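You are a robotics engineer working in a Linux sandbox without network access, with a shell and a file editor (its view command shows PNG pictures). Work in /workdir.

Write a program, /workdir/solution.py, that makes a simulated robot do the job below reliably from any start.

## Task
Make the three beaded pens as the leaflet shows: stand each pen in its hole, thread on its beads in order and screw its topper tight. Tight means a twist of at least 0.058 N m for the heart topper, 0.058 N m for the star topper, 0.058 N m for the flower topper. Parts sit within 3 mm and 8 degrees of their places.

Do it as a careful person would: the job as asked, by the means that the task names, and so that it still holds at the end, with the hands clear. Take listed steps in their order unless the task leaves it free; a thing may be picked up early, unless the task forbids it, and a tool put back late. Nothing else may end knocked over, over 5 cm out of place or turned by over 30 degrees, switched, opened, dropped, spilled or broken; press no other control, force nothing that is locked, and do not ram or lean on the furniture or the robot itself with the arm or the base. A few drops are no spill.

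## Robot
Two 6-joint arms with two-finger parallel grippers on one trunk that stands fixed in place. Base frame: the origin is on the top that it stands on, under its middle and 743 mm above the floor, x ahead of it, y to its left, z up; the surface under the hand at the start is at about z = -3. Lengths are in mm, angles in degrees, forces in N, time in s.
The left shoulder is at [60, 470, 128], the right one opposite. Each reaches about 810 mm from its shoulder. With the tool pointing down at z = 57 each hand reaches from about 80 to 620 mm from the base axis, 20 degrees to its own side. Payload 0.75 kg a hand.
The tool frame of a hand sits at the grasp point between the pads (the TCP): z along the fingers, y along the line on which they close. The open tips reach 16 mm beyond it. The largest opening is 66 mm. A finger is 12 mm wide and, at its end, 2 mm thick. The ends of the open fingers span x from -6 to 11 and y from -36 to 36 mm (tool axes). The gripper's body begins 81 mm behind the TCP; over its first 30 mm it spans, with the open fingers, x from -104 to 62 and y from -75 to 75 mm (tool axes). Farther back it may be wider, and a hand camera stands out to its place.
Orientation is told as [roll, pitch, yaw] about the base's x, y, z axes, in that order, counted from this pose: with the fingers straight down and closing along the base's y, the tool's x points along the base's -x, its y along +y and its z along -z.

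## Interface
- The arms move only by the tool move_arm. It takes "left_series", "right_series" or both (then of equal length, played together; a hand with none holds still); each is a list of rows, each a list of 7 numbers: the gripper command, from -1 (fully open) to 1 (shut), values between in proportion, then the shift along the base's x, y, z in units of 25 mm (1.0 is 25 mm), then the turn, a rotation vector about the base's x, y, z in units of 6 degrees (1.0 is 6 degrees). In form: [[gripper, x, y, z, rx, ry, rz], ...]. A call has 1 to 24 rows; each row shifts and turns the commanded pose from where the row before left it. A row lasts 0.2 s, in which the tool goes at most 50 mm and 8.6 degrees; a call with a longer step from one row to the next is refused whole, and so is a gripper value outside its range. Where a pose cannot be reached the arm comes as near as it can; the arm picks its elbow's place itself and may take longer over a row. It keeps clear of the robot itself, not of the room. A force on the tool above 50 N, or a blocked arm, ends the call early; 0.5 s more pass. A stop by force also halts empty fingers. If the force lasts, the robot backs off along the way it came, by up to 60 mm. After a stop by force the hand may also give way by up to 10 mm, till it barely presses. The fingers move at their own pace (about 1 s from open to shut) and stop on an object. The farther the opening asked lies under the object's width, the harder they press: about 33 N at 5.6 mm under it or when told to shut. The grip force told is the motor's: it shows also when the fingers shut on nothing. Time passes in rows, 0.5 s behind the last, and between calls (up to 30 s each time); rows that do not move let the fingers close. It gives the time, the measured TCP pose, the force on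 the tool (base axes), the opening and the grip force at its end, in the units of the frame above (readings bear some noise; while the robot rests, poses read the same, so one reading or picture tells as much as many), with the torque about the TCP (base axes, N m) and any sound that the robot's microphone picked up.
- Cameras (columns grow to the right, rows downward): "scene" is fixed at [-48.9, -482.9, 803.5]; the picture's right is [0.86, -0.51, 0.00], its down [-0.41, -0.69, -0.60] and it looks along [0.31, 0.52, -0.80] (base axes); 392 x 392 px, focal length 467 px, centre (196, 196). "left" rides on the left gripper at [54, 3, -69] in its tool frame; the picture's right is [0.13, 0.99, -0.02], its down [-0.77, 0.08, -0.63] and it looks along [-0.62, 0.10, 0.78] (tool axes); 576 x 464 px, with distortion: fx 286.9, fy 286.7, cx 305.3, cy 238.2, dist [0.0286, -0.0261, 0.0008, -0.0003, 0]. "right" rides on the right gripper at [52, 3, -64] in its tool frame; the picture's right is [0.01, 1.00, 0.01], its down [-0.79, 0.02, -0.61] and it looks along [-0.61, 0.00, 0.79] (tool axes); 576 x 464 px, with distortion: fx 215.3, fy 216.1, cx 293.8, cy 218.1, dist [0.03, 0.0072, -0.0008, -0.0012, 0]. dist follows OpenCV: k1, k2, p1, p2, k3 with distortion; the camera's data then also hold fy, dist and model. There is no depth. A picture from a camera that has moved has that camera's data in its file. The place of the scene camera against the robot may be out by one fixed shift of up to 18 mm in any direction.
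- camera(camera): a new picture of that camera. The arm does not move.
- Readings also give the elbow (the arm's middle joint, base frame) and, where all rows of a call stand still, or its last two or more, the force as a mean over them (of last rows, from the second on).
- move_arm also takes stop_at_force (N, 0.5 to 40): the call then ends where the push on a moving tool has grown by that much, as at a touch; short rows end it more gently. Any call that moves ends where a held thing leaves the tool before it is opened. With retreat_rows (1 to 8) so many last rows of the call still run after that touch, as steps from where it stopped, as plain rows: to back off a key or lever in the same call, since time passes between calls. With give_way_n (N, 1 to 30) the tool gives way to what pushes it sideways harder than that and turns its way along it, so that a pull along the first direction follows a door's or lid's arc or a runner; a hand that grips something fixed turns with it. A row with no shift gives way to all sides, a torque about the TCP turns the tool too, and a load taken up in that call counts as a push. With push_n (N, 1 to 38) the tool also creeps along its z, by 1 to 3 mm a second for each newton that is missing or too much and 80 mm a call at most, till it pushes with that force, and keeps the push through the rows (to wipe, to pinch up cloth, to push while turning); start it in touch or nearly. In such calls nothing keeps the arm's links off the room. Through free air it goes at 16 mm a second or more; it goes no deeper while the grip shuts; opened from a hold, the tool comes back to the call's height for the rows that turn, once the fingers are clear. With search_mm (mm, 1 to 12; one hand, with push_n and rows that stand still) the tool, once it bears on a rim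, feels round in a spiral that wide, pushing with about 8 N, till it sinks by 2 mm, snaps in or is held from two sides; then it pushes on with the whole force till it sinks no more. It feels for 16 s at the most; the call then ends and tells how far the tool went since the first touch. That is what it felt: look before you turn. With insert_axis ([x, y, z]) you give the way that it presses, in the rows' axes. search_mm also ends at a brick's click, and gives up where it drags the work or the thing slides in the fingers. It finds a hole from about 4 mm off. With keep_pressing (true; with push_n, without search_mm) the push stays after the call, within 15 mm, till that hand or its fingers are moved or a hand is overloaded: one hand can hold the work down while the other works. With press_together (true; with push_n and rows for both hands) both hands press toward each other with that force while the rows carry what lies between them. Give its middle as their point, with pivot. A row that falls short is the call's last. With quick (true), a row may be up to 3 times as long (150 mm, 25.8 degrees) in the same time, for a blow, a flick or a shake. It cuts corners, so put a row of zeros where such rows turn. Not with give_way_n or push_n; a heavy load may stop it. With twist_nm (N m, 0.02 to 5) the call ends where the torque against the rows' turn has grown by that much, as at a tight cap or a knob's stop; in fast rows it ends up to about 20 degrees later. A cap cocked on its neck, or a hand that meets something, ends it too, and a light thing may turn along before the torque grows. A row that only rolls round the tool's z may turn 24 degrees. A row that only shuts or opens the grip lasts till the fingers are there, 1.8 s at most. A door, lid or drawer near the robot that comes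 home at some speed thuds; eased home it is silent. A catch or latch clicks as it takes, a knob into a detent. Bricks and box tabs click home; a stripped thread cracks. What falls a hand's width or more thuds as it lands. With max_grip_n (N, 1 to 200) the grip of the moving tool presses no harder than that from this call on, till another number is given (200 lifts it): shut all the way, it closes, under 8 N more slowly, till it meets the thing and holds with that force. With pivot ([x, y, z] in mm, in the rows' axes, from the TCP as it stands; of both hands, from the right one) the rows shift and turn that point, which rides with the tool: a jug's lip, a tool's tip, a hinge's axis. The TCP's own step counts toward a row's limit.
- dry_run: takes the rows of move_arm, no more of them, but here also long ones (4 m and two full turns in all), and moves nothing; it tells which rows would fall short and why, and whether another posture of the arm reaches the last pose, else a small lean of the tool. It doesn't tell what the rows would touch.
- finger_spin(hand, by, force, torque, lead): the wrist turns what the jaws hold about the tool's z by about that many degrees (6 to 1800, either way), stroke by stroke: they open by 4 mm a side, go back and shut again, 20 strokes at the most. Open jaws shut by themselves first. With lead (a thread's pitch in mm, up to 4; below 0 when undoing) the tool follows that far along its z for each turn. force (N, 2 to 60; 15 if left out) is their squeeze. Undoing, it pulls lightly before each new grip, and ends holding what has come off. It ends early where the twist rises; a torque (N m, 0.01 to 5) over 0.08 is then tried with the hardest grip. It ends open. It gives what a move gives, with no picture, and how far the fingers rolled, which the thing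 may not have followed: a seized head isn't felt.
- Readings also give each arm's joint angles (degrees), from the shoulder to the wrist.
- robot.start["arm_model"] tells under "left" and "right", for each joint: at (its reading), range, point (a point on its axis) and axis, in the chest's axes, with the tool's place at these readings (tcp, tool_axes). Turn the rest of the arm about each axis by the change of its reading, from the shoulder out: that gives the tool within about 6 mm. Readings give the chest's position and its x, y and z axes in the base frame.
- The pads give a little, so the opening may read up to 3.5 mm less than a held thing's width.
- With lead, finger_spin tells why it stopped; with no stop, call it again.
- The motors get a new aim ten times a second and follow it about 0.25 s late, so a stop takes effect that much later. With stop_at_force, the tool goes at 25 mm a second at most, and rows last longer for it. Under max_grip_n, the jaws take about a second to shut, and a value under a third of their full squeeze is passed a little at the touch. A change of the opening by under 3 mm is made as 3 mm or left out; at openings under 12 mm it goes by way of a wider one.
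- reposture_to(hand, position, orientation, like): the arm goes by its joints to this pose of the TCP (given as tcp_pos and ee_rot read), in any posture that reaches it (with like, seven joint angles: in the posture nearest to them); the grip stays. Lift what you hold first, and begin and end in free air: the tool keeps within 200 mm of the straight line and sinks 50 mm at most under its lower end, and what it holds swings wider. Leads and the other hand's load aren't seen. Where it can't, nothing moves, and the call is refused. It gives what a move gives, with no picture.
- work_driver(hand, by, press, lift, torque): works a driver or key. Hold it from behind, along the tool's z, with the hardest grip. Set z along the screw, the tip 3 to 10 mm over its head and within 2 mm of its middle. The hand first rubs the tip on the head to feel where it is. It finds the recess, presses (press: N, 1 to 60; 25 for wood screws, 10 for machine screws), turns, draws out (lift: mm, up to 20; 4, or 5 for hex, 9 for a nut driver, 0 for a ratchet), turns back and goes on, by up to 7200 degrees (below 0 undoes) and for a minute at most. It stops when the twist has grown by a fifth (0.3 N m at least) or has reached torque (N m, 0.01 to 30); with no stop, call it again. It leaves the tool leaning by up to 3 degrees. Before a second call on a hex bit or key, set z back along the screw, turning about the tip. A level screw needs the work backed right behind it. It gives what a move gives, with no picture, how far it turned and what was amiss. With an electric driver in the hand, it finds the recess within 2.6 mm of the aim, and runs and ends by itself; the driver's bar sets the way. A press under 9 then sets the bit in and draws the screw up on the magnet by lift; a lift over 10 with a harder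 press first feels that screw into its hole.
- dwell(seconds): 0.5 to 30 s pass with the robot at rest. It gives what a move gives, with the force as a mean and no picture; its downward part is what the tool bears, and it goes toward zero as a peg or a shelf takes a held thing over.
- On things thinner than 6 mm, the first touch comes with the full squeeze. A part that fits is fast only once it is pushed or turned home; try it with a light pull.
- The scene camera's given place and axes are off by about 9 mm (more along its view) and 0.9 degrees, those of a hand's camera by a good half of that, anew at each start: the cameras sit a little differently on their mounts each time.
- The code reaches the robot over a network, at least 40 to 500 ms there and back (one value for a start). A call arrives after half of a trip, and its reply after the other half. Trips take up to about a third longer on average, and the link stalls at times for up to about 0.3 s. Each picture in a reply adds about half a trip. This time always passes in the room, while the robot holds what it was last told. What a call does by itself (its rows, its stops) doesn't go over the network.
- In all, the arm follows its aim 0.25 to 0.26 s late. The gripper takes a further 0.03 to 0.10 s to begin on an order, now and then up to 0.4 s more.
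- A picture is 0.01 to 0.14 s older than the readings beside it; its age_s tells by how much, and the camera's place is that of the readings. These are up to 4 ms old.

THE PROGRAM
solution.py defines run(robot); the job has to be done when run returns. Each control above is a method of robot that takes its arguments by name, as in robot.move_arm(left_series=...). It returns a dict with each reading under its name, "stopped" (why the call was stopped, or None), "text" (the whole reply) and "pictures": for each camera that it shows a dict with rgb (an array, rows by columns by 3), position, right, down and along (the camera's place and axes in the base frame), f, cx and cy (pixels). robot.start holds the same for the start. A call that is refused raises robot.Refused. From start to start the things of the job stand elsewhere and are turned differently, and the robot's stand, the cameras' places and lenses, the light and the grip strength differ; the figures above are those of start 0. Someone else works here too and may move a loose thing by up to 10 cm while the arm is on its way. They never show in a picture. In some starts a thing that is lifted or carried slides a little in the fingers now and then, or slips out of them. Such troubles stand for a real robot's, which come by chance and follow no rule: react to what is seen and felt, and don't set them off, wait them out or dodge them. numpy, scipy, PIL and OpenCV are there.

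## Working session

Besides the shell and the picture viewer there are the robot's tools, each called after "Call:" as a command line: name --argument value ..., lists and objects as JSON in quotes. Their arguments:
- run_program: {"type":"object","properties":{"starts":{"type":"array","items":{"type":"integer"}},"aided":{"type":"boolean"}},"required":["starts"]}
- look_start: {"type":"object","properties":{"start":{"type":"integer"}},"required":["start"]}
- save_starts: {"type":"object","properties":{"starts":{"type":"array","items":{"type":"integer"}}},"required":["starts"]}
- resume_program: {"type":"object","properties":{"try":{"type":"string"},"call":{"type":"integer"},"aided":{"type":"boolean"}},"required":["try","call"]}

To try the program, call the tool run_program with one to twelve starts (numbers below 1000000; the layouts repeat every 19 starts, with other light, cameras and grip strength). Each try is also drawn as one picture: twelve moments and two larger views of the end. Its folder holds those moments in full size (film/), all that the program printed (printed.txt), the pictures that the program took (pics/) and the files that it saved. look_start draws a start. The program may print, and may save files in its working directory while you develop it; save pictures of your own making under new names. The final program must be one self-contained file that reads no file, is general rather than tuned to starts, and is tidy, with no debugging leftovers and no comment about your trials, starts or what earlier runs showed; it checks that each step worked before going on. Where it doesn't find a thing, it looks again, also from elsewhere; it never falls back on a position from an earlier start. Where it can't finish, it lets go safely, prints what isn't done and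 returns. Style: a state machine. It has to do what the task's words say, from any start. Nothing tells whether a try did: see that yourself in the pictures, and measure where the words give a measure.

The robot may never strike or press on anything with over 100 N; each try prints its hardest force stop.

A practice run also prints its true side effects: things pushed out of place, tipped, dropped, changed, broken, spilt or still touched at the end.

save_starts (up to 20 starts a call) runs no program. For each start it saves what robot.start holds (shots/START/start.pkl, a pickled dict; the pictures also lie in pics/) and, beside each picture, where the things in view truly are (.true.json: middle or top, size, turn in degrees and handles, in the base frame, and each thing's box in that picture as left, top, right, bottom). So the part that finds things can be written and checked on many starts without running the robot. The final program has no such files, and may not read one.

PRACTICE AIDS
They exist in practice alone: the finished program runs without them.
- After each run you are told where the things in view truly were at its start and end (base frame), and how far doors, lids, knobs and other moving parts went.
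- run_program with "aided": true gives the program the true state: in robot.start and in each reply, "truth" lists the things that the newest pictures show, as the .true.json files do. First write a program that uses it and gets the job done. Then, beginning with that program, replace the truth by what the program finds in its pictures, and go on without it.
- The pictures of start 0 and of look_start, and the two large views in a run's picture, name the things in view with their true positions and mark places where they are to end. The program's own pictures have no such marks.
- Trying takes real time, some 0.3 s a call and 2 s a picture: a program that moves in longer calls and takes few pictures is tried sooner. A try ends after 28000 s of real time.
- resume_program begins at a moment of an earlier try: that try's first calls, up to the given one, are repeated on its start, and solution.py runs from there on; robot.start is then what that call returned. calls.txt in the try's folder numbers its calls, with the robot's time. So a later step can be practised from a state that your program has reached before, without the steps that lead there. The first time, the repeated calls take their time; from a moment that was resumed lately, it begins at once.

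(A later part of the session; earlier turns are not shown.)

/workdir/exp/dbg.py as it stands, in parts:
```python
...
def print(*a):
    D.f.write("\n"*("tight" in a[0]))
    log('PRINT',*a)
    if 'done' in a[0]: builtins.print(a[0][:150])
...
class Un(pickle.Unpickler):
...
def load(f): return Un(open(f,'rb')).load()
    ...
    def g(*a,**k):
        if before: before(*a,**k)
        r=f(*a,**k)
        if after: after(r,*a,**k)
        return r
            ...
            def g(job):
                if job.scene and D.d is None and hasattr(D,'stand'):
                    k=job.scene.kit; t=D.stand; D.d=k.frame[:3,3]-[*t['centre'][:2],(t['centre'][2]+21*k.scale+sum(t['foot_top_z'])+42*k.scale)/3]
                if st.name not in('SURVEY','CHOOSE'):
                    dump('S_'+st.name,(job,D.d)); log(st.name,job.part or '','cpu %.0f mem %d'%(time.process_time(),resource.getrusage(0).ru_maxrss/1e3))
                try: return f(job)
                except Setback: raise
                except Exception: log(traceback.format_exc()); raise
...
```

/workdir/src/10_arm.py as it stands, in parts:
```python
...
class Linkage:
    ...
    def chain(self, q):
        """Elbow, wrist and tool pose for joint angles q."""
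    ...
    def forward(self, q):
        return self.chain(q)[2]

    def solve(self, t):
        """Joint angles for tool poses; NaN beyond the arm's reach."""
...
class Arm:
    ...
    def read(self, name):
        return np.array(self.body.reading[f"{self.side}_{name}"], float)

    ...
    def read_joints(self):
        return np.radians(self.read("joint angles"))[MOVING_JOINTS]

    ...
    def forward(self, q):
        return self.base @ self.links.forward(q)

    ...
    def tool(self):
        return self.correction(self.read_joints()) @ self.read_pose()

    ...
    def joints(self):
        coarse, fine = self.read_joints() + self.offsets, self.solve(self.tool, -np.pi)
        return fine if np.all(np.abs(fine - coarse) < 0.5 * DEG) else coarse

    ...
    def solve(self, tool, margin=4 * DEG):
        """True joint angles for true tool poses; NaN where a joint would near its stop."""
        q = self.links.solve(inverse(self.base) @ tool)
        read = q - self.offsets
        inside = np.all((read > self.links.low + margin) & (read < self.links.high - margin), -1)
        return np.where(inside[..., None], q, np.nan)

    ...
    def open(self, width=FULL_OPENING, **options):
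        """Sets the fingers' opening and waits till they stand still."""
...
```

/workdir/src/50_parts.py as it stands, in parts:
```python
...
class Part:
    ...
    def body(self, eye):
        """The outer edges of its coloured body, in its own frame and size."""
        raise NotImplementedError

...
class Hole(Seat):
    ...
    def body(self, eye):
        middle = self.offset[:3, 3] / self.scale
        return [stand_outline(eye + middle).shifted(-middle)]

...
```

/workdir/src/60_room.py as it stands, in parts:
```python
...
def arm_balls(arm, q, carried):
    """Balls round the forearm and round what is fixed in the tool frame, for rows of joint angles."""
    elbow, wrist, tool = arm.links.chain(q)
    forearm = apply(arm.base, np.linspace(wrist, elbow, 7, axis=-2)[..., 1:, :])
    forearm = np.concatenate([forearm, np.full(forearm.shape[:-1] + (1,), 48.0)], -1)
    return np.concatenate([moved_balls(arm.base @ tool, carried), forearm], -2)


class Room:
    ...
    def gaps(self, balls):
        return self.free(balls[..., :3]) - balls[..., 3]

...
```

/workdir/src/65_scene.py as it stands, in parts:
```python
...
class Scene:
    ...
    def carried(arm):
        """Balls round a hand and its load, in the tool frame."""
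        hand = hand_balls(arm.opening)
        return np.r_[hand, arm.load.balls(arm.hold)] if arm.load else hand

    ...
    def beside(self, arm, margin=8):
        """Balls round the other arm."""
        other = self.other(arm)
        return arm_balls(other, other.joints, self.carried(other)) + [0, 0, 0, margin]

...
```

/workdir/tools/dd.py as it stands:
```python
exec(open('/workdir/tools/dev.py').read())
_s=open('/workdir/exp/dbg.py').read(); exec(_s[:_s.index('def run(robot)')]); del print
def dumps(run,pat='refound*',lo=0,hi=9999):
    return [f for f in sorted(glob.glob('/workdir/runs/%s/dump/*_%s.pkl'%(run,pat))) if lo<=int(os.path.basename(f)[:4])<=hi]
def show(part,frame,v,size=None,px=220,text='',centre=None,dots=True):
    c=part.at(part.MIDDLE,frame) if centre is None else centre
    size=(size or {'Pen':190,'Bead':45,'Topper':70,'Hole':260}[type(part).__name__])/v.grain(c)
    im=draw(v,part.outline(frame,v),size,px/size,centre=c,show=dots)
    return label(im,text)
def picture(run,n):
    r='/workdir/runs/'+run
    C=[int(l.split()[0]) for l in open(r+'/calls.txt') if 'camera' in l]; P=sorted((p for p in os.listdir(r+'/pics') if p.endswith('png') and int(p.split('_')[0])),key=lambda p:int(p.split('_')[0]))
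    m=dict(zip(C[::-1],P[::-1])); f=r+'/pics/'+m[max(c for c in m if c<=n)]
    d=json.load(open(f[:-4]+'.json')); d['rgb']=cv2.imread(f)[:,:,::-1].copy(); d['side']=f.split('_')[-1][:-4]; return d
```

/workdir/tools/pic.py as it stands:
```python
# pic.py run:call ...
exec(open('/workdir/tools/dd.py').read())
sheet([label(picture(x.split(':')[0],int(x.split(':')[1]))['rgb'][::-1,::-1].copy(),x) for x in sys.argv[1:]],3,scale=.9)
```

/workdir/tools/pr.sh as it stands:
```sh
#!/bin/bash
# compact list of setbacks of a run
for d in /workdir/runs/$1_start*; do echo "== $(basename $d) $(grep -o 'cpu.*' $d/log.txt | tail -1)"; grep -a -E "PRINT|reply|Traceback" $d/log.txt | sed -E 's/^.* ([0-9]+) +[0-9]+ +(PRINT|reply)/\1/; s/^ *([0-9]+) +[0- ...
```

Call:
run_program --starts '[110,111,112,113,114,115,116,117,118,119]' --aided true

```text
start 110: the program ran to its end; ended at 1889 s after 976 calls; force stops 0; side effects: none; picture: runs/050_start110/film.png
truly, at the start (base frame, mm): pink pen middle [227.0, 187.0, 17.0], turned -85.0 degrees; white bead middle [247.0, -280.0, 12.0], turned -56.0 degrees; red bead middle [426.0, -301.0, 0.0], turned 132.0 degrees; pink bead middle [110.0, -40.0, 0.0], turned 78.0 degrees; teal pen middle [223.0, 238.0, 17.0], turned -85.0 degrees; blue bead middle [194.0, -222.0, 12.0], turned -140.0 degrees; white bead middle [376.0, -142.0, 12.0], turned 99.0 degrees; teal bead middle [289.0, -209.0, 12.0], turned -72.0 degrees; purple pen middle [232.0, 135.0, 17.0], turned -85.0 degrees; yellow bead middle [415.0, -199.0, 0.0], turned -76.0 degrees; purple bead middle [294.0, -249.0, 12.0], turned -84.0 degrees; white bead middle [103.0, -141.0, 0.0], turned 12.0 degrees; heart topper middle [197.0, -132.0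, 9.0], turned 8.0 degrees; star topper middle [100.0, 120.0, -3.0], turned 44.0 degrees; flower topper middle [212.0, -181.0, 9.0], turned -91.0 degrees; leaflet middle [521.0, 117.0, 116.0], turned -94.0 degrees
truly, at the end (base frame, mm): pink pen middle [265.0, 54.0, 78.0], turned 163.0 degrees; white bead middle [279.0, -76.0, 133.0], turned -31.0 degrees; red bead middle [264.0, 55.0, 116.0], turned -130.0 degrees; pink bead middle [264.0, 55.0, 133.0], turned 133.0 degrees; teal pen middle [273.0, -15.0, 78.0], turned 174.0 degrees; blue bead middle [273.0, -16.0, 98.0], turned -75.0 degrees; white bead middle [264.0, 54.0, 98.0], turned 173.0 degrees; teal bead middle [274.0, -17.0, 133.0], turned 24.0 degrees; purple pen middle [278.0, -78.0, 78.0], turned 82.0 degrees; yellow bead middle [279.0, -77.0, 98.0], turned -70.0 degrees; purple bead middle [279.0, -76.0, 115.0], turned -159.0 degrees; white bead middle [274.0, -17.0, 115.0], turned 55.0 degrees; heart topper middle [264.0, 56.0, 158.0], turned 95.0 degrees; star topper middle [274.0, -18.0, 159.0], turned -84.0 degrees; flower topper middle [279.0, -75.0, 159.0], turned 97.0 degrees; teal t-shirt middle [305.0, 504.0, 27.0], its own corners (two of the hem, then the upper outer ends) [[224.0, 501.0, -7.0], [298.0, 526.0, -7.0], [330.0, 407.0, -7.0], [238.0, 571.0, -6.0]], the middle of its top edge [401.0, 459.0, -7.0], 17% lying open
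all three pens are done

start 111: the program ran to its end; ended at 2204 s after 1094 calls; force stops 0; side effects: none; picture: runs/050_start111/film.png
truly, at the start (base frame, mm): pink pen middle [281.0, 198.0, 20.0], turned -91.0 degrees; white bead middle [130.0, -135.0, 4.0], turned 109.0 degrees; red bead middle [346.0, -317.0, 4.0], turned 166.0 degrees; pink bead middle [182.0, -238.0, 4.0], turned 40.0 degrees; teal pen middle [281.0, 250.0, 20.0], turned -91.0 degrees; blue bead middle [313.0, -134.0, 15.0], turned -179.0 degrees; white bead middle [406.0, -115.0, 15.0], turned 179.0 degrees; teal bead middle [243.0, -218.0, 15.0], turned 147.0 degrees; purple pen middle [280.0, 146.0, 20.0], turned -91.0 degrees; yellow bead middle [427.0, -84.0, 4.0], turned -178.0 degrees; purple bead middle [174.0, -56.0, 4.0], turned -49.0 degrees; white bead middle [172.0, -112.0, 4.0], turned 15.0 degrees; heart topper middle [244.0, -29.0, 12.0], turned -112.0 degrees; star topper middle [175.0, 89.0, 1.0], turned 126.0 degrees; flower topper middle [198.0, -177.0, 12.0], turned -12.0 degrees; pen stand middle [305.0, -4.0, 27.0], turned -91.0 degrees
truly, at the end (base frame, mm): pink pen middle [304.0, 62.0, 82.0], turned -62.0 degrees; white bead middle [307.0, -74.0, 137.0], turned -147.0 degrees; red bead middle [304.0, 62.0, 119.0], turned 125.0 degrees; pink bead middle [304.0, 63.0, 137.0], turned -61.0 degrees; teal pen middle [305.0, -7.0, 82.0], turned 134.0 degrees; blue bead middle [305.0, -7.0, 102.0], turned 25.0 degrees; white bead middle [304.0, 62.0, 101.0], turned 10.0 degrees; teal bead middle [306.0, -7.0, 137.0], turned -9.0 degrees; purple pen middle [305.0, -73.0, 82.0], turned -140.0 degrees; yellow bead middle [305.0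, -74.0, 101.0], turned -23.0 degrees; purple bead middle [306.0, -74.0, 119.0], turned 53.0 degrees; white bead middle [305.0, -7.0, 119.0], turned -124.0 degrees; heart topper middle [303.0, 64.0, 162.0], turned -91.0 degrees; star topper middle [307.0, -8.0, 163.0], turned 90.0 degrees; flower topper middle [307.0, -74.0, 163.0], turned 90.0 degrees; blue towel middle [379.0, -492.0, 20.0], its own corners [[296.0, -439.0, -2.0], [360.0, -584.0, -2.0], [313.0, -577.0, 33.0], [488.0, -366.0, -2.0]], 25% lying open
all three pens are done

start 112: the program ran to its end; ended at 839 s after 287 calls; force stops 0; side effects: none; picture: runs/050_start112/film.png
truly, at the start (base frame, mm): pink pen middle [272.0, 167.0, 19.0], turned -93.0 degrees; white bead middle [163.0, -322.0, 13.0], turned -113.0 degrees; red bead middle [376.0, -311.0, 13.0], turned 85.0 degrees; pink bead middle [226.0, -366.0, 1.0], turned 165.0 degrees; teal pen middle [275.0, 222.0, 19.0], turned -93.0 degrees; blue bead middle [180.0, -60.0, 13.0], turned 25.0 degrees; white bead middle [346.0, -148.0, 13.0], turned 168.0 degrees; teal bead middle [255.0, -309.0, 13.0], turned -115.0 degrees; purple pen middle [269.0, 112.0, 19.0], turned -93.0 degrees; yellow bead middle [289.0, -232.0, 13.0], turned 38.0 degrees; purple bead middle [135.0, -71.0, 1.0], turned -36.0 degrees; white bead middle [137.0, -167.0, 1.0], turned 140.0 degrees; heart topper middle [202.0, -142.0, 10.0], turned 53.0 degrees; star topper middle [74.0, 89.0, -2.0], turned -4.0 degrees; flower topper middle [46.0, -253.0, -2.0], turned 20.0 degrees; teal t-shirt middle [396.0, 458.0, 27.0], its own corners (two of the hem, then the upper outer ends) [[316.0, 467.0, -7.0], [392.0, 481.0, -7.0],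 [407.0, 358.0, -7.0], [340.0, 534.0, -6.0]], the middle of its top edge [485.0, 400.0, -7.0], 17% lying open
truly, at the end (base frame, mm): pink pen middle [258.0, -12.0, 83.0], turned 109.0 degrees; white bead middle [163.0, -323.0, 13.0], turned -113.0 degrees; red bead middle [375.0, -313.0, 13.0], turned 85.0 degrees; pink bead middle [226.0, -366.0, 1.0], turned 165.0 degrees; teal pen middle [269.0, -81.0, 83.0], turned 132.0 degrees; blue bead middle [180.0, -62.0, 13.0], turned 25.0 degrees; white bead middle [385.0, -162.0, 13.0], turned -157.0 degrees; teal bead middle [255.0, -310.0, 13.0], turned -115.0 degrees; purple pen middle [279.0, -151.0, 83.0], turned 154.0 degrees; yellow bead middle [289.0, -233.0, 13.0], turned 38.0 degrees; purple bead middle [135.0, -71.0, 1.0], turned -36.0 degrees; white bead middle [137.0, -167.0, 1.0], turned 140.0 degrees; heart topper middle [201.0, -142.0, 10.0], turned 53.0 degrees; star topper middle [74.0, 89.0, -2.0], turned -4.0 degrees; flower topper middle [46.0, -253.0, -2.0], turned 20.0 degrees; pen stand middle [270.0, -83.0, 25.0], turned -82.0 degrees
not done: fit the white bead, fit the red bead, fit the pink bead, fit the heart topper, tighten the heart topper, turn the heart topper to the front,

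start 113: the program ran to its end; ended at 2097 s after 992 calls; force stops 0; side effects: none; picture: runs/050_start113/film.png
truly, at the start (base frame, mm): pink pen middle [301.0, 256.0, 25.0], turned -96.0 degrees; white bead middle [182.0, -113.0, 20.0], turned 24.0 degrees; red bead middle [373.0, -282.0, 8.0], turned 131.0 degrees; pink bead middle [136.0, -50.0, 7.0], turned -63.0 degrees; purple pen middle [295.0, 201.0, 25.0], turned -96.0 degrees; blue bead middle [261.0, -92.0, 20.0], turned 93.0 degrees; white bead middle [424.0, -135.0, 7.0], turned -144.0 degrees; purple bead middle [260.0, -280.0, 7.0], turned 6.0 degrees; teal pen middle [307.0, 311.0, 25.0], turned -96.0 degrees; yellow bead middle [367.0, -134.0, 20.0], turned -76.0 degrees; teal bead middle [259.0, -164.0, 20.0], turned 2.0 degrees; white bead middle [108.0, -151.0, 7.0], turned 134.0 degrees; heart topper middle [200.0, -157.0, 17.0], turned -76.0 degrees; star topper middle [126.0, 114.0, 4.0], turned 21.0 degrees; flower topper middle [179.0, -9.0, 13.0], turned -34.0 degrees; pen stand middle [306.0, 41.0, 32.0], turned -96.0 degrees
truly, at the end (base frame, mm): pink pen middle [313.0, 108.0, 90.0], turned 143.0 degrees; white bead middle [313.0, 108.0, 111.0], turned 96.0 degrees; red bead middle [313.0, 108.0, 130.0], turned -37.0 degrees; pink bead middle [312.0, 107.0, 148.0], turned 16.0 degrees; purple pen middle [307.0, 38.0, 90.0], turned 123.0 degrees; blue bead middle [308.0, 38.0, 111.0], turned 75.0 degrees; white bead middle [307.0, 37.0, 130.0], turned -88.0 degrees; purple bead middle [307.0, 38.0, 148.0], turned -174.0 degrees; teal pen middle [298.0, -32.0, 90.0], turned 73.0 degrees; yellow bead middle [297.0, -33.0, 111.0], turned -163.0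 degrees; teal bead middle [296.0, -33.0, 130.0], turned -11.0 degrees; white bead middle [296.0, -34.0, 148.0], turned 155.0 degrees; heart topper middle [311.0, 107.0, 175.0], turned -97.0 degrees; star topper middle [308.0, 36.0, 176.0], turned 84.0 degrees; flower topper middle [296.0, -35.0, 176.0], turned -97.0 degrees; blue towel middle [331.0, -452.0, 23.0], its own corners [[254.0, -392.0, 1.0], [304.0, -542.0, 1.0], [257.0, -530.0, 36.0], [452.0, -337.0, 1.0]], 25% lying open
all three pens are done

start 114: the program ran to its end; ended at 2222 s after 1065 calls; force stops 0; side effects: none; picture: runs/050_start114/film.png
truly, at the start (base frame, mm): pink pen middle [311.0, 182.0, 25.0], turned -92.0 degrees; white bead middle [230.0, -261.0, 20.0], turned -2.0 degrees; red bead middle [354.0, -315.0, 20.0], turned 25.0 degrees; pink bead middle [173.0, -69.0, 7.0], turned 80.0 degrees; purple pen middle [309.0, 126.0, 25.0], turned -92.0 degrees; blue bead middle [153.0, -289.0, 7.0], turned -149.0 degrees; white bead middle [441.0, 24.0, 20.0], turned 5.0 degrees; purple bead middle [201.0, -118.0, 8.0], turned 93.0 degrees; teal pen middle [313.0, 238.0, 25.0], turned -92.0 degrees; yellow bead middle [401.0, -120.0, 20.0], turned 160.0 degrees; teal bead middle [275.0, -204.0, 20.0], turned -23.0 degrees; white bead middle [272.0, -64.0, 20.0], turned -142.0 degrees; heart topper middle [168.0, -195.0, 4.0], turned 141.0 degrees; star topper middle [164.0, 50.0, 4.0], turned -112.0 degrees; flower topper middle [146.0, -46.0, 4.0], turned 92.0 degrees; pen stand middle [331.0, -37.0, 32.0], turned -92.0 degrees
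truly, at the end (base frame, mm): pink pen middle [332.0, 35.0, 92.0], turned -135.0 degrees; white bead middle [321.0, -114.0, 151.0], turned -36.0 degrees; red bead middle [332.0, 36.0, 132.0], turned -57.0 degrees; pink bead middle [332.0, 37.0, 151.0], turned 159.0 degrees; purple pen middle [327.0, -37.0, 92.0], turned 170.0 degrees; blue bead middle [327.0, -36.0, 113.0], turned -46.0 degrees; white bead middle [332.0, 36.0, 113.0], turned 78.0 degrees; purple bead middle [328.0, -35.0, 151.0], turned 105.0 degrees; teal pen middle [321.0, -112.0, 92.0], turned 171.0 degrees; yellow bead middle [321.0, -113.0, 113.0], turned 129.0 degrees; teal bead middle [321.0, -113.0, 132.0], turned 2.0 degrees; white bead middle [327.0, -36.0, 132.0], turned 126.0 degrees; heart topper middle [331.0, 37.0, 178.0], turned 87.0 degrees; star topper middle [328.0, -34.0, 179.0], turned -95.0 degrees; flower topper middle [321.0, -114.0, 179.0], turned -93.0 degrees; blue towel middle [392.0, -527.0, 22.0], its own corners [[311.0, -472.0, 0.0], [371.0, -619.0, 0.0], [324.0, -611.0, 35.0], [505.0, -404.0, 0.0]], 25% lying open
all three pens are done

start 115: the program ran to its end; ended at 2501 s after 1080 calls; force stops 0; side effects: none; picture: runs/050_start115/film.png
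truly, at the start (base frame, mm): pink pen middle [292.0, 136.0, 22.0], turned -92.0 degrees; white bead middle [253.0, -327.0, 17.0], turned -100.0 degrees; red bead middle [418.0, -318.0, 6.0], turned 111.0 degrees; pink bead middle [132.0, -160.0, 6.0], turned -117.0 degrees; purple pen middle [290.0, 86.0, 22.0], turned -92.0 degrees; blue bead middle [295.0, -380.0, 6.0], turned -69.0 degrees; white bead middle [436.0, -211.0, 6.0], turned 84.0 degrees; purple bead middle [207.0, -185.0, 17.0], turned 53.0 degrees; teal pen middle [294.0, 187.0, 22.0], turned -92.0 degrees; yellow bead middle [376.0, -55.0, 17.0], turned 96.0 degrees; teal bead middle [245.0, -172.0, 17.0], turned 33.0 degrees; white bead middle [251.0, -72.0, 17.0], turned -158.0 degrees; heart topper middle [133.0, -97.0, 3.0], turned -171.0 degrees; star topper middle [79.0, 34.0, 3.0], turned -166.0 degrees; flower topper middle [182.0, -303.0, 3.0], turned -29.0 degrees; pen stand middle [311.0, -60.0, 29.0], turned -92.0 degrees
truly, at the end (base frame, mm): pink pen middle [315.0, 4.0, 82.0], turned 105.0 degrees; white bead middle [308.0, -125.0, 135.0], turned 143.0 degrees; red bead middle [314.0, 5.0, 118.0], turned -100.0 degrees; pink bead middle [314.0, 6.0, 135.0], turned -128.0 degrees; purple pen middle [314.0, -63.0, 82.0], turned 145.0 degrees; blue bead middle [315.0, -63.0, 101.0], turned -47.0 degrees; white bead middle [315.0, -64.0, 118.0], turned -15.0 degrees; purple bead middle [315.0, -65.0, 135.0], turned 72.0 degrees; teal pen middle [309.0, -126.0, 82.0], turned 139.0 degrees; yellow bead middle [309.0, -126.0, 101.0], turned -80.0 degrees; teal bead middle [309.0, -126.0, 118.0], turned -75.0 degrees; white bead middle [314.0, 5.0, 101.0], turned 148.0 degrees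; heart topper middle [314.0, 6.0, 159.0], turned -91.0 degrees; star topper middle [316.0, -65.0, 161.0], turned 88.0 degrees; flower topper middle [307.0, -124.0, 161.0], turned 89.0 degrees; teal t-shirt middle [407.0, 447.0, 32.0], its own corners (two of the hem, then the upper outer ends) [[326.0, 454.0, -1.0], [403.0, 470.0, -2.0], [420.0, 348.0, -2.0], [349.0, 522.0, 0.0]], the middle of its top edge [497.0, 391.0, -1.0], 17% lying open
all three pens are done

start 116: the program ran to its end; ended at 2273 s after 1129 calls; force stops 0; side effects: none; picture: runs/050_start116/film.png
truly, at the start (base frame, mm): pink pen middle [215.0, 159.0, 24.0], turned -94.0 degrees; white bead middle [89.0, -43.0, 7.0], turned -124.0 degrees; red bead middle [250.0, -345.0, 7.0], turned -74.0 degrees; pink bead middle [193.0, -278.0, 19.0], turned 175.0 degrees; teal pen middle [219.0, 210.0, 24.0], turned -94.0 degrees; blue bead middle [143.0, -197.0, 19.0], turned 143.0 degrees; white bead middle [331.0, -17.0, 19.0], turned -135.0 degrees; teal bead middle [113.0, -298.0, 19.0], turned -43.0 degrees; purple pen middle [212.0, 108.0, 24.0], turned -94.0 degrees; yellow bead middle [346.0, -205.0, 7.0], turned -38.0 degrees; purple bead middle [163.0, -116.0, 19.0], turned -99.0 degrees; white bead middle [105.0, -120.0, 7.0], turned 2.0 degrees; heart topper middle [120.0, -252.0, 16.0], turned -1.0 degrees; star topper middle [100.0, 118.0, 4.0], turned 81.0 degrees; flower topper middle [59.0, -159.0, 4.0], turned -52.0 degrees; teal t-shirt middle [341.0, 462.0, 34.0], its own corners (two of the hem, then the upper outer ends) [[261.0, 472.0, 0.0], [338.0, 485.0, 0.0], [351.0, 363.0, 0.0], [285.0, 539.0, 1.0]], the middle of its top edge [429.0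, 403.0, 0.0], 17% lying open
truly, at the end (base frame, mm): pink pen middle [233.0, 22.0, 85.0], turned 101.0 degrees; white bead middle [225.0, -45.0, 121.0], turned -99.0 degrees; red bead middle [234.0, 22.0, 121.0], turned 80.0 degrees; pink bead middle [235.0, 23.0, 139.0], turned 86.0 degrees; teal pen middle [227.0, -45.0, 85.0], turned 45.0 degrees; blue bead middle [226.0, -45.0, 104.0], turned 92.0 degrees; white bead middle [234.0, 22.0, 104.0], turned -114.0 degrees; teal bead middle [225.0, -45.0, 139.0], turned 34.0 degrees; purple pen middle [223.0, -109.0, 85.0], turned 111.0 degrees; yellow bead middle [223.0, -108.0, 104.0], turned -12.0 degrees; purple bead middle [223.0, -107.0, 121.0], turned -41.0 degrees; white bead middle [223.0, -107.0, 139.0], turned 69.0 degrees; heart topper middle [235.0, 24.0, 164.0], turned -94.0 degrees; star topper middle [225.0, -46.0, 165.0], turned -93.0 degrees; flower topper middle [222.0, -106.0, 165.0], turned 87.0 degrees; blue towel middle [274.0, -533.0, 24.0], its own corners [[195.0, -476.0, 1.0], [251.0, -624.0, 1.0], [204.0, -615.0, 37.0], [390.0, -414.0, 1.0]], 25% lying open
all three pens are done

start 117: the program ran to its end; ended at 2137 s after 1071 calls; force stops 0; side effects: none; picture: runs/050_start117/film.png
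truly, at the start (base frame, mm): pink pen middle [269.0, 217.0, 22.0], turned -86.0 degrees; white bead middle [259.0, -255.0, 17.0], turned -111.0 degrees; red bead middle [441.0, -259.0, 17.0], turned -27.0 degrees; pink bead middle [301.0, -287.0, 17.0], turned -136.0 degrees; purple pen middle [273.0, 162.0, 22.0], turned -86.0 degrees; blue bead middle [177.0, -173.0, 4.0], turned 34.0 degrees; white bead middle [419.0, -172.0, 17.0], turned -22.0 degrees; purple bead middle [228.0, -31.0, 17.0], turned -77.0 degrees; teal pen middle [265.0, 272.0, 22.0], turned -86.0 degrees; yellow bead middle [440.0, -25.0, 4.0], turned 53.0 degrees; teal bead middle [180.0, -249.0, 4.0], turned -86.0 degrees; white bead middle [233.0, -108.0, 17.0], turned -60.0 degrees; heart topper middle [103.0, -80.0, 1.0], turned -142.0 degrees; star topper middle [226.0, 111.0, 14.0], turned -158.0 degrees; flower topper middle [189.0, -36.0, 7.0], turned 164.0 degrees; pen stand middle [313.0, 6.0, 29.0], turned -86.0 degrees
truly, at the end (base frame, mm): pink pen middle [296.0, 77.0, 88.0], turned -90.0 degrees; white bead middle [309.0, -62.0, 146.0], turned -37.0 degrees; red bead middle [297.0, 77.0, 127.0], turned -125.0 degrees; pink bead middle [297.0, 77.0, 146.0], turned -88.0 degrees; purple pen middle [301.0, 6.0, 88.0], turned 144.0 degrees; blue bead middle [303.0, 6.0, 108.0], turned -80.0 degrees; white bead middle [303.0, 6.0, 127.0], turned -133.0 degrees; purple bead middle [303.0, 6.0, 146.0], turned -164.0 degrees; teal pen middle [307.0, -63.0, 88.0], turned -70.0 degrees; yellow bead middle [308.0, -62.0, 108.0], turned -144.0 degrees; teal bead middle [309.0, -62.0, 127.0], turned 36.0 degrees; white bead middle [297.0, 77.0, 108.0], turned 125.0 degrees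; heart topper middle [298.0, 77.0, 172.0], turned 94.0 degrees; star topper middle [304.0, 5.0, 174.0], turned 95.0 degrees; flower topper middle [310.0, -62.0, 174.0], turned -83.0 degrees; teal t-shirt middle [354.0, 520.0, 30.0], its own corners (two of the hem, then the upper outer ends) [[274.0, 519.0, -3.0], [348.0, 543.0, -4.0], [378.0, 423.0, -4.0], [289.0, 589.0, -2.0]], the middle of its top edge [450.0, 474.0, -3.0], 17% lying open
all three pens are done

start 118: the program ran to its end; ended at 1922 s after 979 calls; force stops 0; side effects: none; picture: runs/050_start118/film.png
truly, at the start (base frame, mm): pink pen middle [242.0, 280.0, 24.0], turned -88.0 degrees; white bead middle [146.0, 64.0, 8.0], turned 160.0 degrees; red bead middle [303.0, -201.0, 8.0], turned -138.0 degrees; pink bead middle [295.0, -243.0, 8.0], turned 175.0 degrees; teal pen middle [240.0, 330.0, 24.0], turned -88.0 degrees; blue bead middle [231.0, -161.0, 19.0], turned -96.0 degrees; white bead middle [326.0, -36.0, 19.0], turned 91.0 degrees; teal bead middle [142.0, -48.0, 8.0], turned 129.0 degrees; purple pen middle [243.0, 230.0, 24.0], turned -88.0 degrees; yellow bead middle [398.0, -16.0, 8.0], turned -23.0 degrees; purple bead middle [187.0, -97.0, 19.0], turned -37.0 degrees; white bead middle [258.0, -115.0, 19.0], turned -2.0 degrees; heart topper middle [101.0, 16.0, 5.0], turned -35.0 degrees; star topper middle [81.0, 229.0, 5.0], turned -22.0 degrees; flower topper middle [197.0, 91.0, 27.0], turned -82.0 degrees; pen stand middle [274.0, 86.0, 30.0], turned -88.0 degrees
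truly, at the end (base frame, mm): pink pen middle [270.0, 150.0, 83.0], turned 73.0 degrees; white bead middle [270.0, 150.0, 102.0], turned 141.0 degrees; red bead middle [269.0, 151.0, 119.0], turned -175.0 degrees; pink bead middle [269.0, 151.0, 136.0], turned -25.0 degrees; teal pen middle [272.0, 86.0, 83.0], turned -49.0 degrees; blue bead middle [273.0, 86.0, 102.0], turned 15.0 degrees; white bead middle [273.0, 86.0, 119.0], turned -104.0 degrees; teal bead middle [274.0, 87.0, 136.0], turned -2.0 degrees; purple pen middle [273.0, 22.0, 83.0], turned -162.0 degrees; yellow bead middle [273.0, 22.0, 102.0], turned 7.0 degrees; purple bead middle [273.0, 22.0, 119.0], turned 73.0 degrees; white bead middle [274.0, 23.0, 136.0], turned 89.0 degrees; heart topper middle [268.0, 151.0, 161.0], turned -90.0 degrees; star topper middle [275.0, 87.0, 162.0], turned -89.0 degrees; flower topper middle [275.0, 23.0, 162.0], turned -86.0 degrees; blue towel middle [371.0, -398.0, 24.0], its own corners [[286.0, -349.0, 2.0], [357.0, -491.0, 2.0], [309.0, -486.0, 37.0], [474.0, -267.0, 2.0]], 25% lying open
all three pens are done

start 119: the program ran to its end; ended at 2116 s after 1068 calls; force stops 0; side effects: none; picture: runs/050_start119/film.png
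truly, at the start (base frame, mm): pink pen middle [303.0, 277.0, 18.0], turned -85.0 degrees; white bead middle [374.0, -265.0, 1.0], turned 175.0 degrees; red bead middle [470.0, -162.0, 13.0], turned 64.0 degrees; pink bead middle [164.0, -3.0, 1.0], turned 1.0 degrees; purple pen middle [308.0, 223.0, 18.0], turned -85.0 degrees; blue bead middle [207.0, -46.0, 1.0], turned 73.0 degrees; white bead middle [408.0, -55.0, 13.0], turned 1.0 degrees; purple bead middle [293.0, -208.0, 13.0], turned -2.0 degrees; teal pen middle [298.0, 332.0, 18.0], turned -85.0 degrees; yellow bead middle [424.0, 15.0, 13.0], turned -148.0 degrees; teal bead middle [235.0, -166.0, 1.0], turned -170.0 degrees; white bead middle [299.0, -114.0, 13.0], turned 141.0 degrees; heart topper middle [284.0, 70.0, 10.0], turned 26.0 degrees; star topper middle [233.0, 155.0, 10.0], turned -161.0 degrees; flower topper middle [150.0, -35.0, -2.0], turned 27.0 degrees; pen stand middle [350.0, 69.0, 25.0], turned -85.0 degrees
truly, at the end (base frame, mm): pink pen middle [337.0, 143.0, 83.0], turned -33.0 degrees; white bead middle [354.0, -1.0, 140.0], turned 174.0 degrees; red bead middle [338.0, 144.0, 122.0], turned -133.0 degrees; pink bead middle [338.0, 144.0, 140.0], turned -94.0 degrees; purple pen middle [346.0, 74.0, 83.0], turned -10.0 degrees; blue bead middle [347.0, 74.0, 104.0], turned -53.0 degrees; white bead middle [338.0, 143.0, 104.0], turned -156.0 degrees; purple bead middle [347.0, 75.0, 140.0], turned 83.0 degrees; teal pen middle [355.0, 1.0, 83.0], turned -144.0 degrees; yellow bead middle [355.0, 0.0, 103.0], turned -155.0 degrees; teal bead middle [354.0, 0.0, 122.0], turned -179.0 degrees; white bead middle [347.0, 75.0, 122.0], turned 15.0 degrees; heart topper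 middle [338.0, 145.0, 167.0], turned -83.0 degrees; star topper middle [347.0, 76.0, 168.0], turned 99.0 degrees; flower topper middle [354.0, -1.0, 168.0], turned -81.0 degrees; blue towel middle [472.0, -409.0, 16.0], its own corners [[384.0, -365.0, -6.0], [463.0, -503.0, -6.0], [415.0, -501.0, 29.0], [568.0, -273.0, -6.0]], 25% lying open
all three pens are done
```

```bash
cd /workdir; tools/pr.sh 050 | cut -c1-170 | head -70; grep -v "^  File\|^    \S\|^    [ ~^]\|Traceback" runs/050_start112/log.txt | awk '$1>235' | cut -c1-200 | head -50
```

```text
== 050_start110 cpu 88 mem 299
300 locate: purple bead has to be looked for anew
682 flower topper is tight at 0.12 N m
820 star topper is tight at 0.10 N m
952 heart topper is tight at 0.11 N m
976 all three pens are done
== 050_start111 cpu 95 mem 330
755 flower topper is tight at 0.10 N m
922 star topper is tight at 0.12 N m
1070 heart topper is tight at 0.10 N m
1094 all three pens are done
== 050_start112 cpu 341 mem 312
217 locate: right arm finds no free way x60
287 finish: right arm finds no free way
287 not done: fit white bead, fit red bead, fit pink bead, fit heart topper, tighten heart topper, turn heart
== 050_start113 cpu 98 mem 294
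434 locate: white bead has to be looked for anew
706 flower topper is tight at 0.11 N m
838 star topper is tight at 0.11 N m
967 heart topper is tight at 0.11 N m
992 all three pens are done
== 050_start114 cpu 84 mem 318
691 flower topper is tight at 0.10 N m
850 star topper is tight at 0.12 N m
1023 heart topper is tight at 0.11 N m
1065 all three pens are done
== 050_start115 cpu 99 mem 295
409 take: no hand can get at red bead x7
757 flower topper is tight at 0.11 N m
919 star topper is tight at 0.10 N m
1056 heart topper is tight at 0.11 N m
1080 all three pens are done
== 050_start116 cpu 95 mem 296
191 locate: yellow bead has to be looked for anew
787 flower topper is tight at 0.13 N m
966 star topper is tight at 0.10 N m
1106 heart topper is tight at 0.11 N m
1129 all three pens are done
== 050_start117 cpu 88 mem 322
540 take: fingers have missed flower topper
547 locate: flower topper has to be looked for anew
686 flower topper is tight at 0.13 N m
884 star topper is tight at 0.11 N m
1030 heart topper is tight at 0.10 N m
1071 all three pens are done
== 050_start118 cpu 88 mem 306
672 flower topper is tight at 0.10 N m
811 star topper is tight at 0.11 N m
954 heart topper is tight at 0.11 N m
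979 all three pens are done
== 050_start119 cpu 93 mem 329
722 flower topper is tight at 0.16 N m
873 star topper is tight at 0.12 N m
1044 heart topper is tight at 0.12 N m
1068 all three pens are done
 236    551 PRINT locate: the right arm finds no free way
 236    551 RECOVER yellow bead cpu 137 mem 312
 236    551 LOCATE blue bead cpu 137 mem 312
 237    557 PRINT locate: the right arm finds no free way
 237    557 RECOVER blue bead cpu 142 mem 312
 237    557 LOCATE blue bead cpu 142 mem 312
 238    563 PRINT locate: the right arm finds no free way
 238    563 RECOVER blue bead cpu 148 mem 312
 238    563 LOCATE blue bead cpu 148 mem 312
 241    578 PRINT locate: the right arm finds no free way
 241    578 RECOVER blue bead cpu 153 mem 312
 241    578 LOCATE blue bead cpu 153 mem 312
 242    584 PRINT locate: the right arm finds no free way
 242    584 RECOVER blue bead cpu 158 mem 312
 242    584 LOCATE blue bead cpu 158 mem 312
 243    590 PRINT locate: the right arm finds no free way
 243    590 RECOVER blue bead cpu 164 mem 312
 243    590 LOCATE blue bead cpu 164 mem 312
 244    597 PRINT locate: the right arm finds no free way
 244    597 RECOVER blue bead cpu 169 mem 312
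 244    597 LOCATE blue bead cpu 169 mem 312
 247    611 PRINT locate: the right arm finds no free way
 247    611 RECOVER blue bead cpu 174 mem 312
 247    611 LOCATE blue bead cpu 174 mem 312
 250    626 PRINT locate: the right arm finds no free way
 250    626 RECOVER blue bead cpu 180 mem 312
 250    626 LOCATE blue bead cpu 180 mem 312
 251    631 PRINT locate: the right arm finds no free way
 251    631 RECOVER blue bead cpu 185 mem 312
 251    631 LOCATE blue bead cpu 185 mem 312
 252    637 PRINT locate: the right arm finds no free way
 252    637 RECOVER blue bead cpu 190 mem 312
 252    637 LOCATE blue bead cpu 190 mem 312
 253    643 PRINT locate: the right arm finds no free way
 253    643 RECOVER blue bead cpu 195 mem 312
 253    643 LOCATE blue bead cpu 195 mem 312
 254    649 PRINT locate: the right arm finds no free way
 254    649 RECOVER blue bead cpu 200 mem 312
 254    649 LOCATE blue bead cpu 200 mem 312
 257    663 PRINT locate: the right arm finds no free way
 257    663 RECOVER blue bead cpu 204 mem 312
 257    663 LOCATE blue bead cpu 204 mem 312
 258    668 PRINT locate: the right arm finds no free way
 258    668 RECOVER blue bead cpu 209 mem 312
 258    668 LOCATE blue bead cpu 209 mem 312
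 259    674 PRINT locate: the right arm finds no free way
 259    674 RECOVER blue bead cpu 213 mem 312
 259    674 LOCATE blue bead cpu 213 mem 312
 260    680 PRINT locate: the right arm finds no free way
 260    680 RECOVER blue bead cpu 218 mem 312
```

```bash
cd /workdir && tools/L 050_start112 185 222 | cut -c1-170; tools/L 050_start115 400 470 | cut -c1-170 | grep -v RECOVER | head -50; cat > tmp/t.py <<'EOF'
exec(open('tools/dd.py').read())
job,_=load(dumps('050_start112','S_RECOVER',217,217)[0])
sc=job.scene
for a in job.arms: print(a.side,a.tool[:3,3],a.tool[:3,2],np.degrees(a.joints),a.opening,a.idle)
a=job.arms[1]
room=sc.room(more=[sc.beside(a)]); b=arm_balls(a,a.joints,sc.carried(a)); g=room.gaps(b)
for k in np.argsort(g)[:6]: print(k,g[k],b[k])
for p in sc.parts: print(p,p.frame is not None and p.middle)
for l in open('runs/050_start112/joints.txt'):
    r=json.loads(l)
    if 200<r[0]<222: print(r[:3],np.array(r[4]),np.array(r[5]),np.array(r[8])-np.array(r[5]))
EOF
python3 tmp/t.py
```

```text
 185 lift 8.3 by 13.6
 186 held 10.7 exp 12.4
 186 FIT pink pen
 193 refound pink pen 0.52 [292.8 22.5 139.9] tilt 1 | err [ 0.3 -0.2 0.5] tilt 0
 193 refound stand 0.85 
 193 gauge depth -20.2 aside 0.5 slant 0.5 right [293. 22.7 139.9] tilt 1 | err [ 0.5 -0.1 0.5] tilt 0
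 197 settled [ 0.2 0.1 -1.3]
 199 refound pink pen 0.45 [292.6 22.5 120.7] tilt 1 | err [ 0.1 -0.3 0.3] tilt 0
 199 refound stand 0.86 
 199 gauge depth -0.9 aside 0.3 slant 0.4 right [292.8 22.6 120.6] tilt 0 | err [ 0.2 -0.2 0.2] tilt 0
 202 refound pink pen 0.40 [292.6 22.5 97.8] tilt 0 | err [ 0.1 -0.3 0.4] tilt 0
 202 refound stand 0.79 
 202 gauge depth 21.9 aside 0.4 slant 0.2 right [292.8 22.6 97.8] tilt 0 | err [ 0.3 -0.2 0.4] tilt 0
 205 CHECK pink pen
 209 STAND [41. 7. 0. -9.]
 210 STAND [ 5. -26. -1. -1.]
 211 refound stand 0.58 
 211 refound pink pen 0.46 [293.7 20.6 82.3] tilt 2 | err [-55.9 16.8 0.8] tilt 0
 211 LOCATE yellow bead
 214 STAND [-64. -17. 0. 21.]
 216 refound yellow bead 0.67 [ 290.1 -230.1 12. ] tilt 0 | err [0.6 2.2 0.6] tilt 0
 217 PRINT locate: the right arm finds no free way
 217 RECOVER yellow bead
 217 LOCATE yellow bead
 218 PRINT locate: the right arm finds no free way
 218 RECOVER yellow bead
 218 LOCATE yellow bead
 219 PRINT locate: the right arm finds no free way
 219 RECOVER yellow bead
 219 LOCATE yellow bead
 220 PRINT locate: the right arm finds no free way
 220 RECOVER yellow bead
 220 LOCATE yellow bead
 221 PRINT locate: the right arm finds no free way
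 221 RECOVER yellow bead
 221 LOCATE yellow bead
 222 PRINT locate: the right arm finds no free way
 222 RECOVER yellow bead
 222 LOCATE yellow bead
 403 refound stand 0.82 
 403 refound purple pen 0.83 [311.3 -60.3 82.5] tilt 1 | err [-0.5 0.3 0.5] tilt 1
 403 refound white bead 0.88 [311.5 -61.1 118.6] tilt 1 | err [-0.3 0.6 0.6] tilt 179
 403 LOCATE red bead
 409 refound red bead 0.84 [ 416.3 -318.6 6.6] tilt 70 | err [-1.5 0. 0.6] tilt 66
 409 TAKE red bead
 409 PRINT take: no hand can get at the red bead
 409 LOCATE red bead
 414 refound red bead 0.81 [ 416.2 -318.8 7. ] tilt 67 | err [-1.6 -0.1 1. ] tilt 66
 416 refound red bead 0.84 [ 416.2 -318.8 6.8] tilt 68 | err [-1.5 -0.1 0.8] tilt 66
 416 TAKE red bead
 416 PRINT take: no hand can get at the red bead
 416 LOCATE red bead
 421 refound red bead 0.84 [ 416.5 -318.5 6.8] tilt 67 | err [-1.2 0.2 0.8] tilt 66
 421 TAKE red bead
 421 PRINT take: no hand can get at the red bead
 421 LOCATE red bead
 425 refound red bead 0.77 [ 416.6 -318.5 6.7] tilt 69 | err [-1.2 0.1 0.7] tilt 66
 425 TAKE red bead
 425 PRINT take: no hand can get at the red bead
 425 LOCATE red bead
 430 refound red bead 0.81 [ 416.3 -318.7 6.7] tilt 69 | err [-1.5 -0. 0.7] tilt 66
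 432 refound red bead 0.87 [ 416.2 -318.7 6.8] tilt 63 | err [-1.6 -0.1 0.8] tilt 66
 432 TAKE red bead
 432 PRINT take: no hand can get at the red bead
 432 LOCATE red bead
 436 refound red bead 0.82 [ 416.3 -318.6 6.7] tilt 66 | err [-1.5 0. 0.8] tilt 66
 436 TAKE red bead
 436 PRINT take: no hand can get at the red bead
 436 LOCATE red bead
 442 refound red bead 0.82 [ 416.6 -318.7 6.8] tilt 66 | err [-1.2 -0. 0.9] tilt 66
 442 TAKE red bead
 442 PRINT take: no hand can get at the red bead
 442 LOCATE red bead
 446 refound red bead 0.75 [ 416.5 -318.7 6.9] tilt 68 | err [-1.3 -0. 0.9] tilt 66
 446 TAKE red bead
 446 grasp right cost 2.3 z [-0.4 0.1 -0.9] y [-0.2 0.9 0.2] open 34 [ 416.5 -318.7 6.9] tilt 66 | err [-1.3 -0. 0.9] tilt 66
 450 above [ 416.2 -318.9 6.9] tilt 66 | err [-1.6 -0.2 0.9] tilt 66
 452 lift 7.6 by 15.1
 453 settled [-0.8 -0.6 0.6]
 456 lift 7.4 by 15.8
 457 held 17.7 exp 18.1
 457 FIT red bead
 463 refound red bead 0.89 [311.4 7.5 176.5] tilt 0 | err [-0.4 0.2 0.5] tilt 7
 463 refound pink pen 0.75 [311.6 6.2 82.5] tilt 2 | err [-0.1 0.9 0.5] tilt 2
 463 gauge depth -17.9 aside 1.5 slant 1.6 left [311.2 7.4 176.7] tilt 0 | err [-0.6 0. 0.7] tilt 7
 469 settled [-0.2 0.6 -0.9]
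left [249.6 379.6 280.1] [ 0.  0. -1.] [ 25.1 -27.1 106.1  -0.1 101.   25.2] 65.9 True
right [ 243.  -228.1   71. ] [ 0.2  0.  -1. ] [ 59.2  -5.7 129.1 -12.8  51.3  66.6] 65.9 True
72 -17.017504213561303 [ 264.9 -130.   165.6   39. ]
22 -13.841803974645243 [ 280.3 -116.3   73.9    8.5]
25 -13.47078313306185 [ 279.  -113.6   84.9   10.5]
19 -12.39276979393606 [ 281.4 -118.5   64.9    6.9]
24 -12.270700672649301 [ 290.9 -113.6   87.4   10.5]
21 -11.408708340256409 [ 290.2 -116.3   76.     8.5]
pink pen [293.   20.9  55.2]
purple pen [ 283.9 -116.5   54.1]
teal pen [288.3 -46.9  55.6]
red bead [ 375.9 -310.    11.9]
pink bead [ 226.  -364.2    0.4]
blue bead [181.  -59.4  12.6]
purple bead [136.  -70.4   0.1]
teal bead [ 255.3 -306.6   12.5]
yellow bead [ 290.2 -230.1   12.1]
white bead [ 164.3 -319.3   12.9]
white bead [ 137.9 -165.4    0.1]
white bead [ 346.5 -147.    12.5]
heart topper [ 207.1 -144.3    8.5]
star topper [74.7 86.4 -3.4]
flower topper [  47.9 -255.4   -2.6]
[203, 'left', 2] [  45.1   40.5   69.7   46.5   87.4 -115.2] [  45.1   40.5   69.7   46.5   87.4 -115.2] [0. 0. 0. 0. 0. 0.]
[205, 'left', 10] [  45.1   40.6   69.7   46.5   87.4 -115.2] [  41.8   40.7   64.    45.5   93.6 -113.3] [ 0.  -0.1  0.4 -0.2 -0.3 -0.4]
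[206, 'left', 14] [  41.8   40.6   64.4   45.3   93.2 -113.7] [ 40.6  13.6 107.1  58.6  52.1 -99.4] [-0.1  0.2 -0.2 -0.2  0.   0.1]
[210, 'right', 34] [ 50.3   5.6 108.4  34.1  42.5 -60.6] [  39.4   20.2   83.8   48.    84.9 -104. ] [ -0.   15.4 -15.3  -0.   -0.2   0.2]
[212, 'right', 15] [  39.3   35.6   68.5   48.    84.7 -103.8] [ 31.  -14.7 137.   14.1  58.6 -96.5] [ -0.2  15.6 -15.2   0.4  -0.3  -0.1]
[215, 'right', 25] [ 30.8   0.8 121.8  14.5  58.3 -96.6] [ 59.3 -21.  144.4 -13.1  51.4  67. ] [ -0.1  15.3 -15.3   0.2  -0.1  -0.3]
[217, 'left', 24] [ 40.5  13.6 107.1  58.4  51.8 -99.2] [ 25.3 -27.2 106.1  -0.  101.1  25.3] [-0.2  0.1 -0.  -0.1 -0.1 -0.2]
[218, 'left', 3] [ 25.1 -27.1 106.1  -0.1 101.   25.2] [ 25.3 -27.2 106.1  -0.  101.1  25.3] [-0.1 -0.2  0.  -0.1 -0.1  0. ]
[219, 'left', 4] [ 25.2 -27.3 106.1  -0.1 101.   25.4] [ 25.3 -27.2 106.1  -0.  101.1  25.3] [ 0.  -0.2 -0.   0.1  0.   0.2]
[220, 'left', 3] [ 25.4 -27.3 106.1   0.1 101.1  25.5] [ 25.3 -27.2 106.1  -0.  101.1  25.3] [ 0.   0.1 -0.   0.1  0.1 -0.2]
[221, 'left', 4] [ 25.3 -27.  106.1   0.1 101.2  25.1] [ 25.3 -27.2 106.1  -0.  101.1  25.3] [ 0.1  0.1 -0.  -0.   0.1  0.2]
```

```bash
cd /workdir && cat > tmp/t.py <<'EOF'
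exec(open('tools/dd.py').read())
for f in dumps('050_start112','S_*',186,217)[:6]:
    job,_=load(f); a=job.arms[1]
    print(f.split('/')[-1]); r=job.body.reading
    print(r['right_tcp_pos'],r['right_ee_rot'],r['right_joint angles'],r['right_elbow'], a.links.forward(a.read_joints())[:3,3], a.links.chain(a.read_joints())[0], np.degrees(a.solve(a.tool)))
for l in open('runs/050_start112/joints.txt'):
    r=json.loads(l)
    if 180<r[0]<212 and r[1]=='right': print(r[:3],np.array(r[4]),np.array(r[5]),np.array(r[8])-np.array(r[5]))
print(np.degrees(a.offsets))
EOF
python3 tmp/t.py; sed -n '203,218p' runs/050_start112/calls.txt; python3 tools/pic.py 050_start112:207 050_start112:211 050_start112:213 050_start112:216
```

```text
0186_S_FIT.pkl
[250.2, -387.2, 282.4] [-2.5, 0.0, 0.2] [25.7, -26.9, 0.0, 105.5, -2.3, 102.6, 25.0] [-15.0, -505.9, 421.9] [ 323.3 -351.9  293.7] [  58.7 -470.5  433.9] [ 25.2 -42.6 121.7  -0.3 101.   25.3]
0205_S_CHECK.pkl
[287.6, -75.5, 135.2] [-0.8, -34.3, 92.8] [50.8, 5.8, 0.0, 107.8, 31.9, 43.8, -60.8] [116.8, -401.0, 421.1] [334.5 -17.6 100.7] [ 163.6 -342.7  386. ] [ 50.4  -9.8 124.   34.2  42.2 -60.6]
0211_S_LOCATE.pkl
[349.5, -42.6, 127.7] [1.2, -46.3, 135.8] [39.8, 35.8, 0.0, 67.9, 45.9, 86.0, -104.0] [231.8, -326.9, 337.1] [385.7 -12.3  60.3] [ 268.2 -296.4  269.3] [  39.2   20.2   83.9   48.    84.8 -103.8]
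0217_S_LOCATE.pkl
[247.0, -231.1, 74.6] [-1.8, -12.9, 2.1] [59.7, -5.5, 0.0, 128.5, -14.9, 52.6, 66.4] [75.0, -443.9, 431.9] [ 286.9 -162.2   55.2] [ 115.5 -374.6  413.2] [ 59.4 -21.1 144.6 -13.   51.1  66.9]
0217_S_RECOVER.pkl
[247.0, -231.1, 74.6] [-1.8, -12.9, 2.1] [59.7, -5.5, 0.0, 128.5, -14.9, 52.6, 66.4] [75.0, -443.9, 431.9] [ 286.9 -162.2   55.2] [ 115.5 -374.6  413.2] [ 59.4 -21.1 144.6 -13.   51.1  66.9]
[187, 'right', 9] [ 25.2 -27.1 106.1  -0.2 101.3  25.2] [ 25.3 -42.6 121.5   0.  101.1  25.3] [  0.4  15.5 -15.4  -0.2  -0.2   0.4]
[191, 'right', 29] [ 25.7 -27.2 106.2  -0.2 100.9  25.7] [ 50.1  -9.9 123.8  34.   42.5 -60.5] [  0.2  15.5 -15.4  -0.1   0.   -0.1]
[210, 'right', 34] [ 50.3   5.6 108.4  34.1  42.5 -60.6] [  39.4   20.2   83.8   48.    84.9 -104. ] [ -0.   15.4 -15.3  -0.   -0.2   0.2]
[-0.5 -0.2  0.6  2.1 -1.3  0.2]
203 399.9 s move_arm
204 401.1 s move_arm
205 403.4 s move_arm
206 407.0 s move_arm
207 408.5 s move_arm
208 408.6 s camera
209 413.2 s move_arm
210 417.2 s move_arm
211 417.2 s camera
212 421.6 s move_arm
213 421.6 s camera
214 424.8 s move_arm
215 427.8 s move_arm
216 427.9 s camera
217 435.8 s move_arm
218 441.4 s move_arm
```

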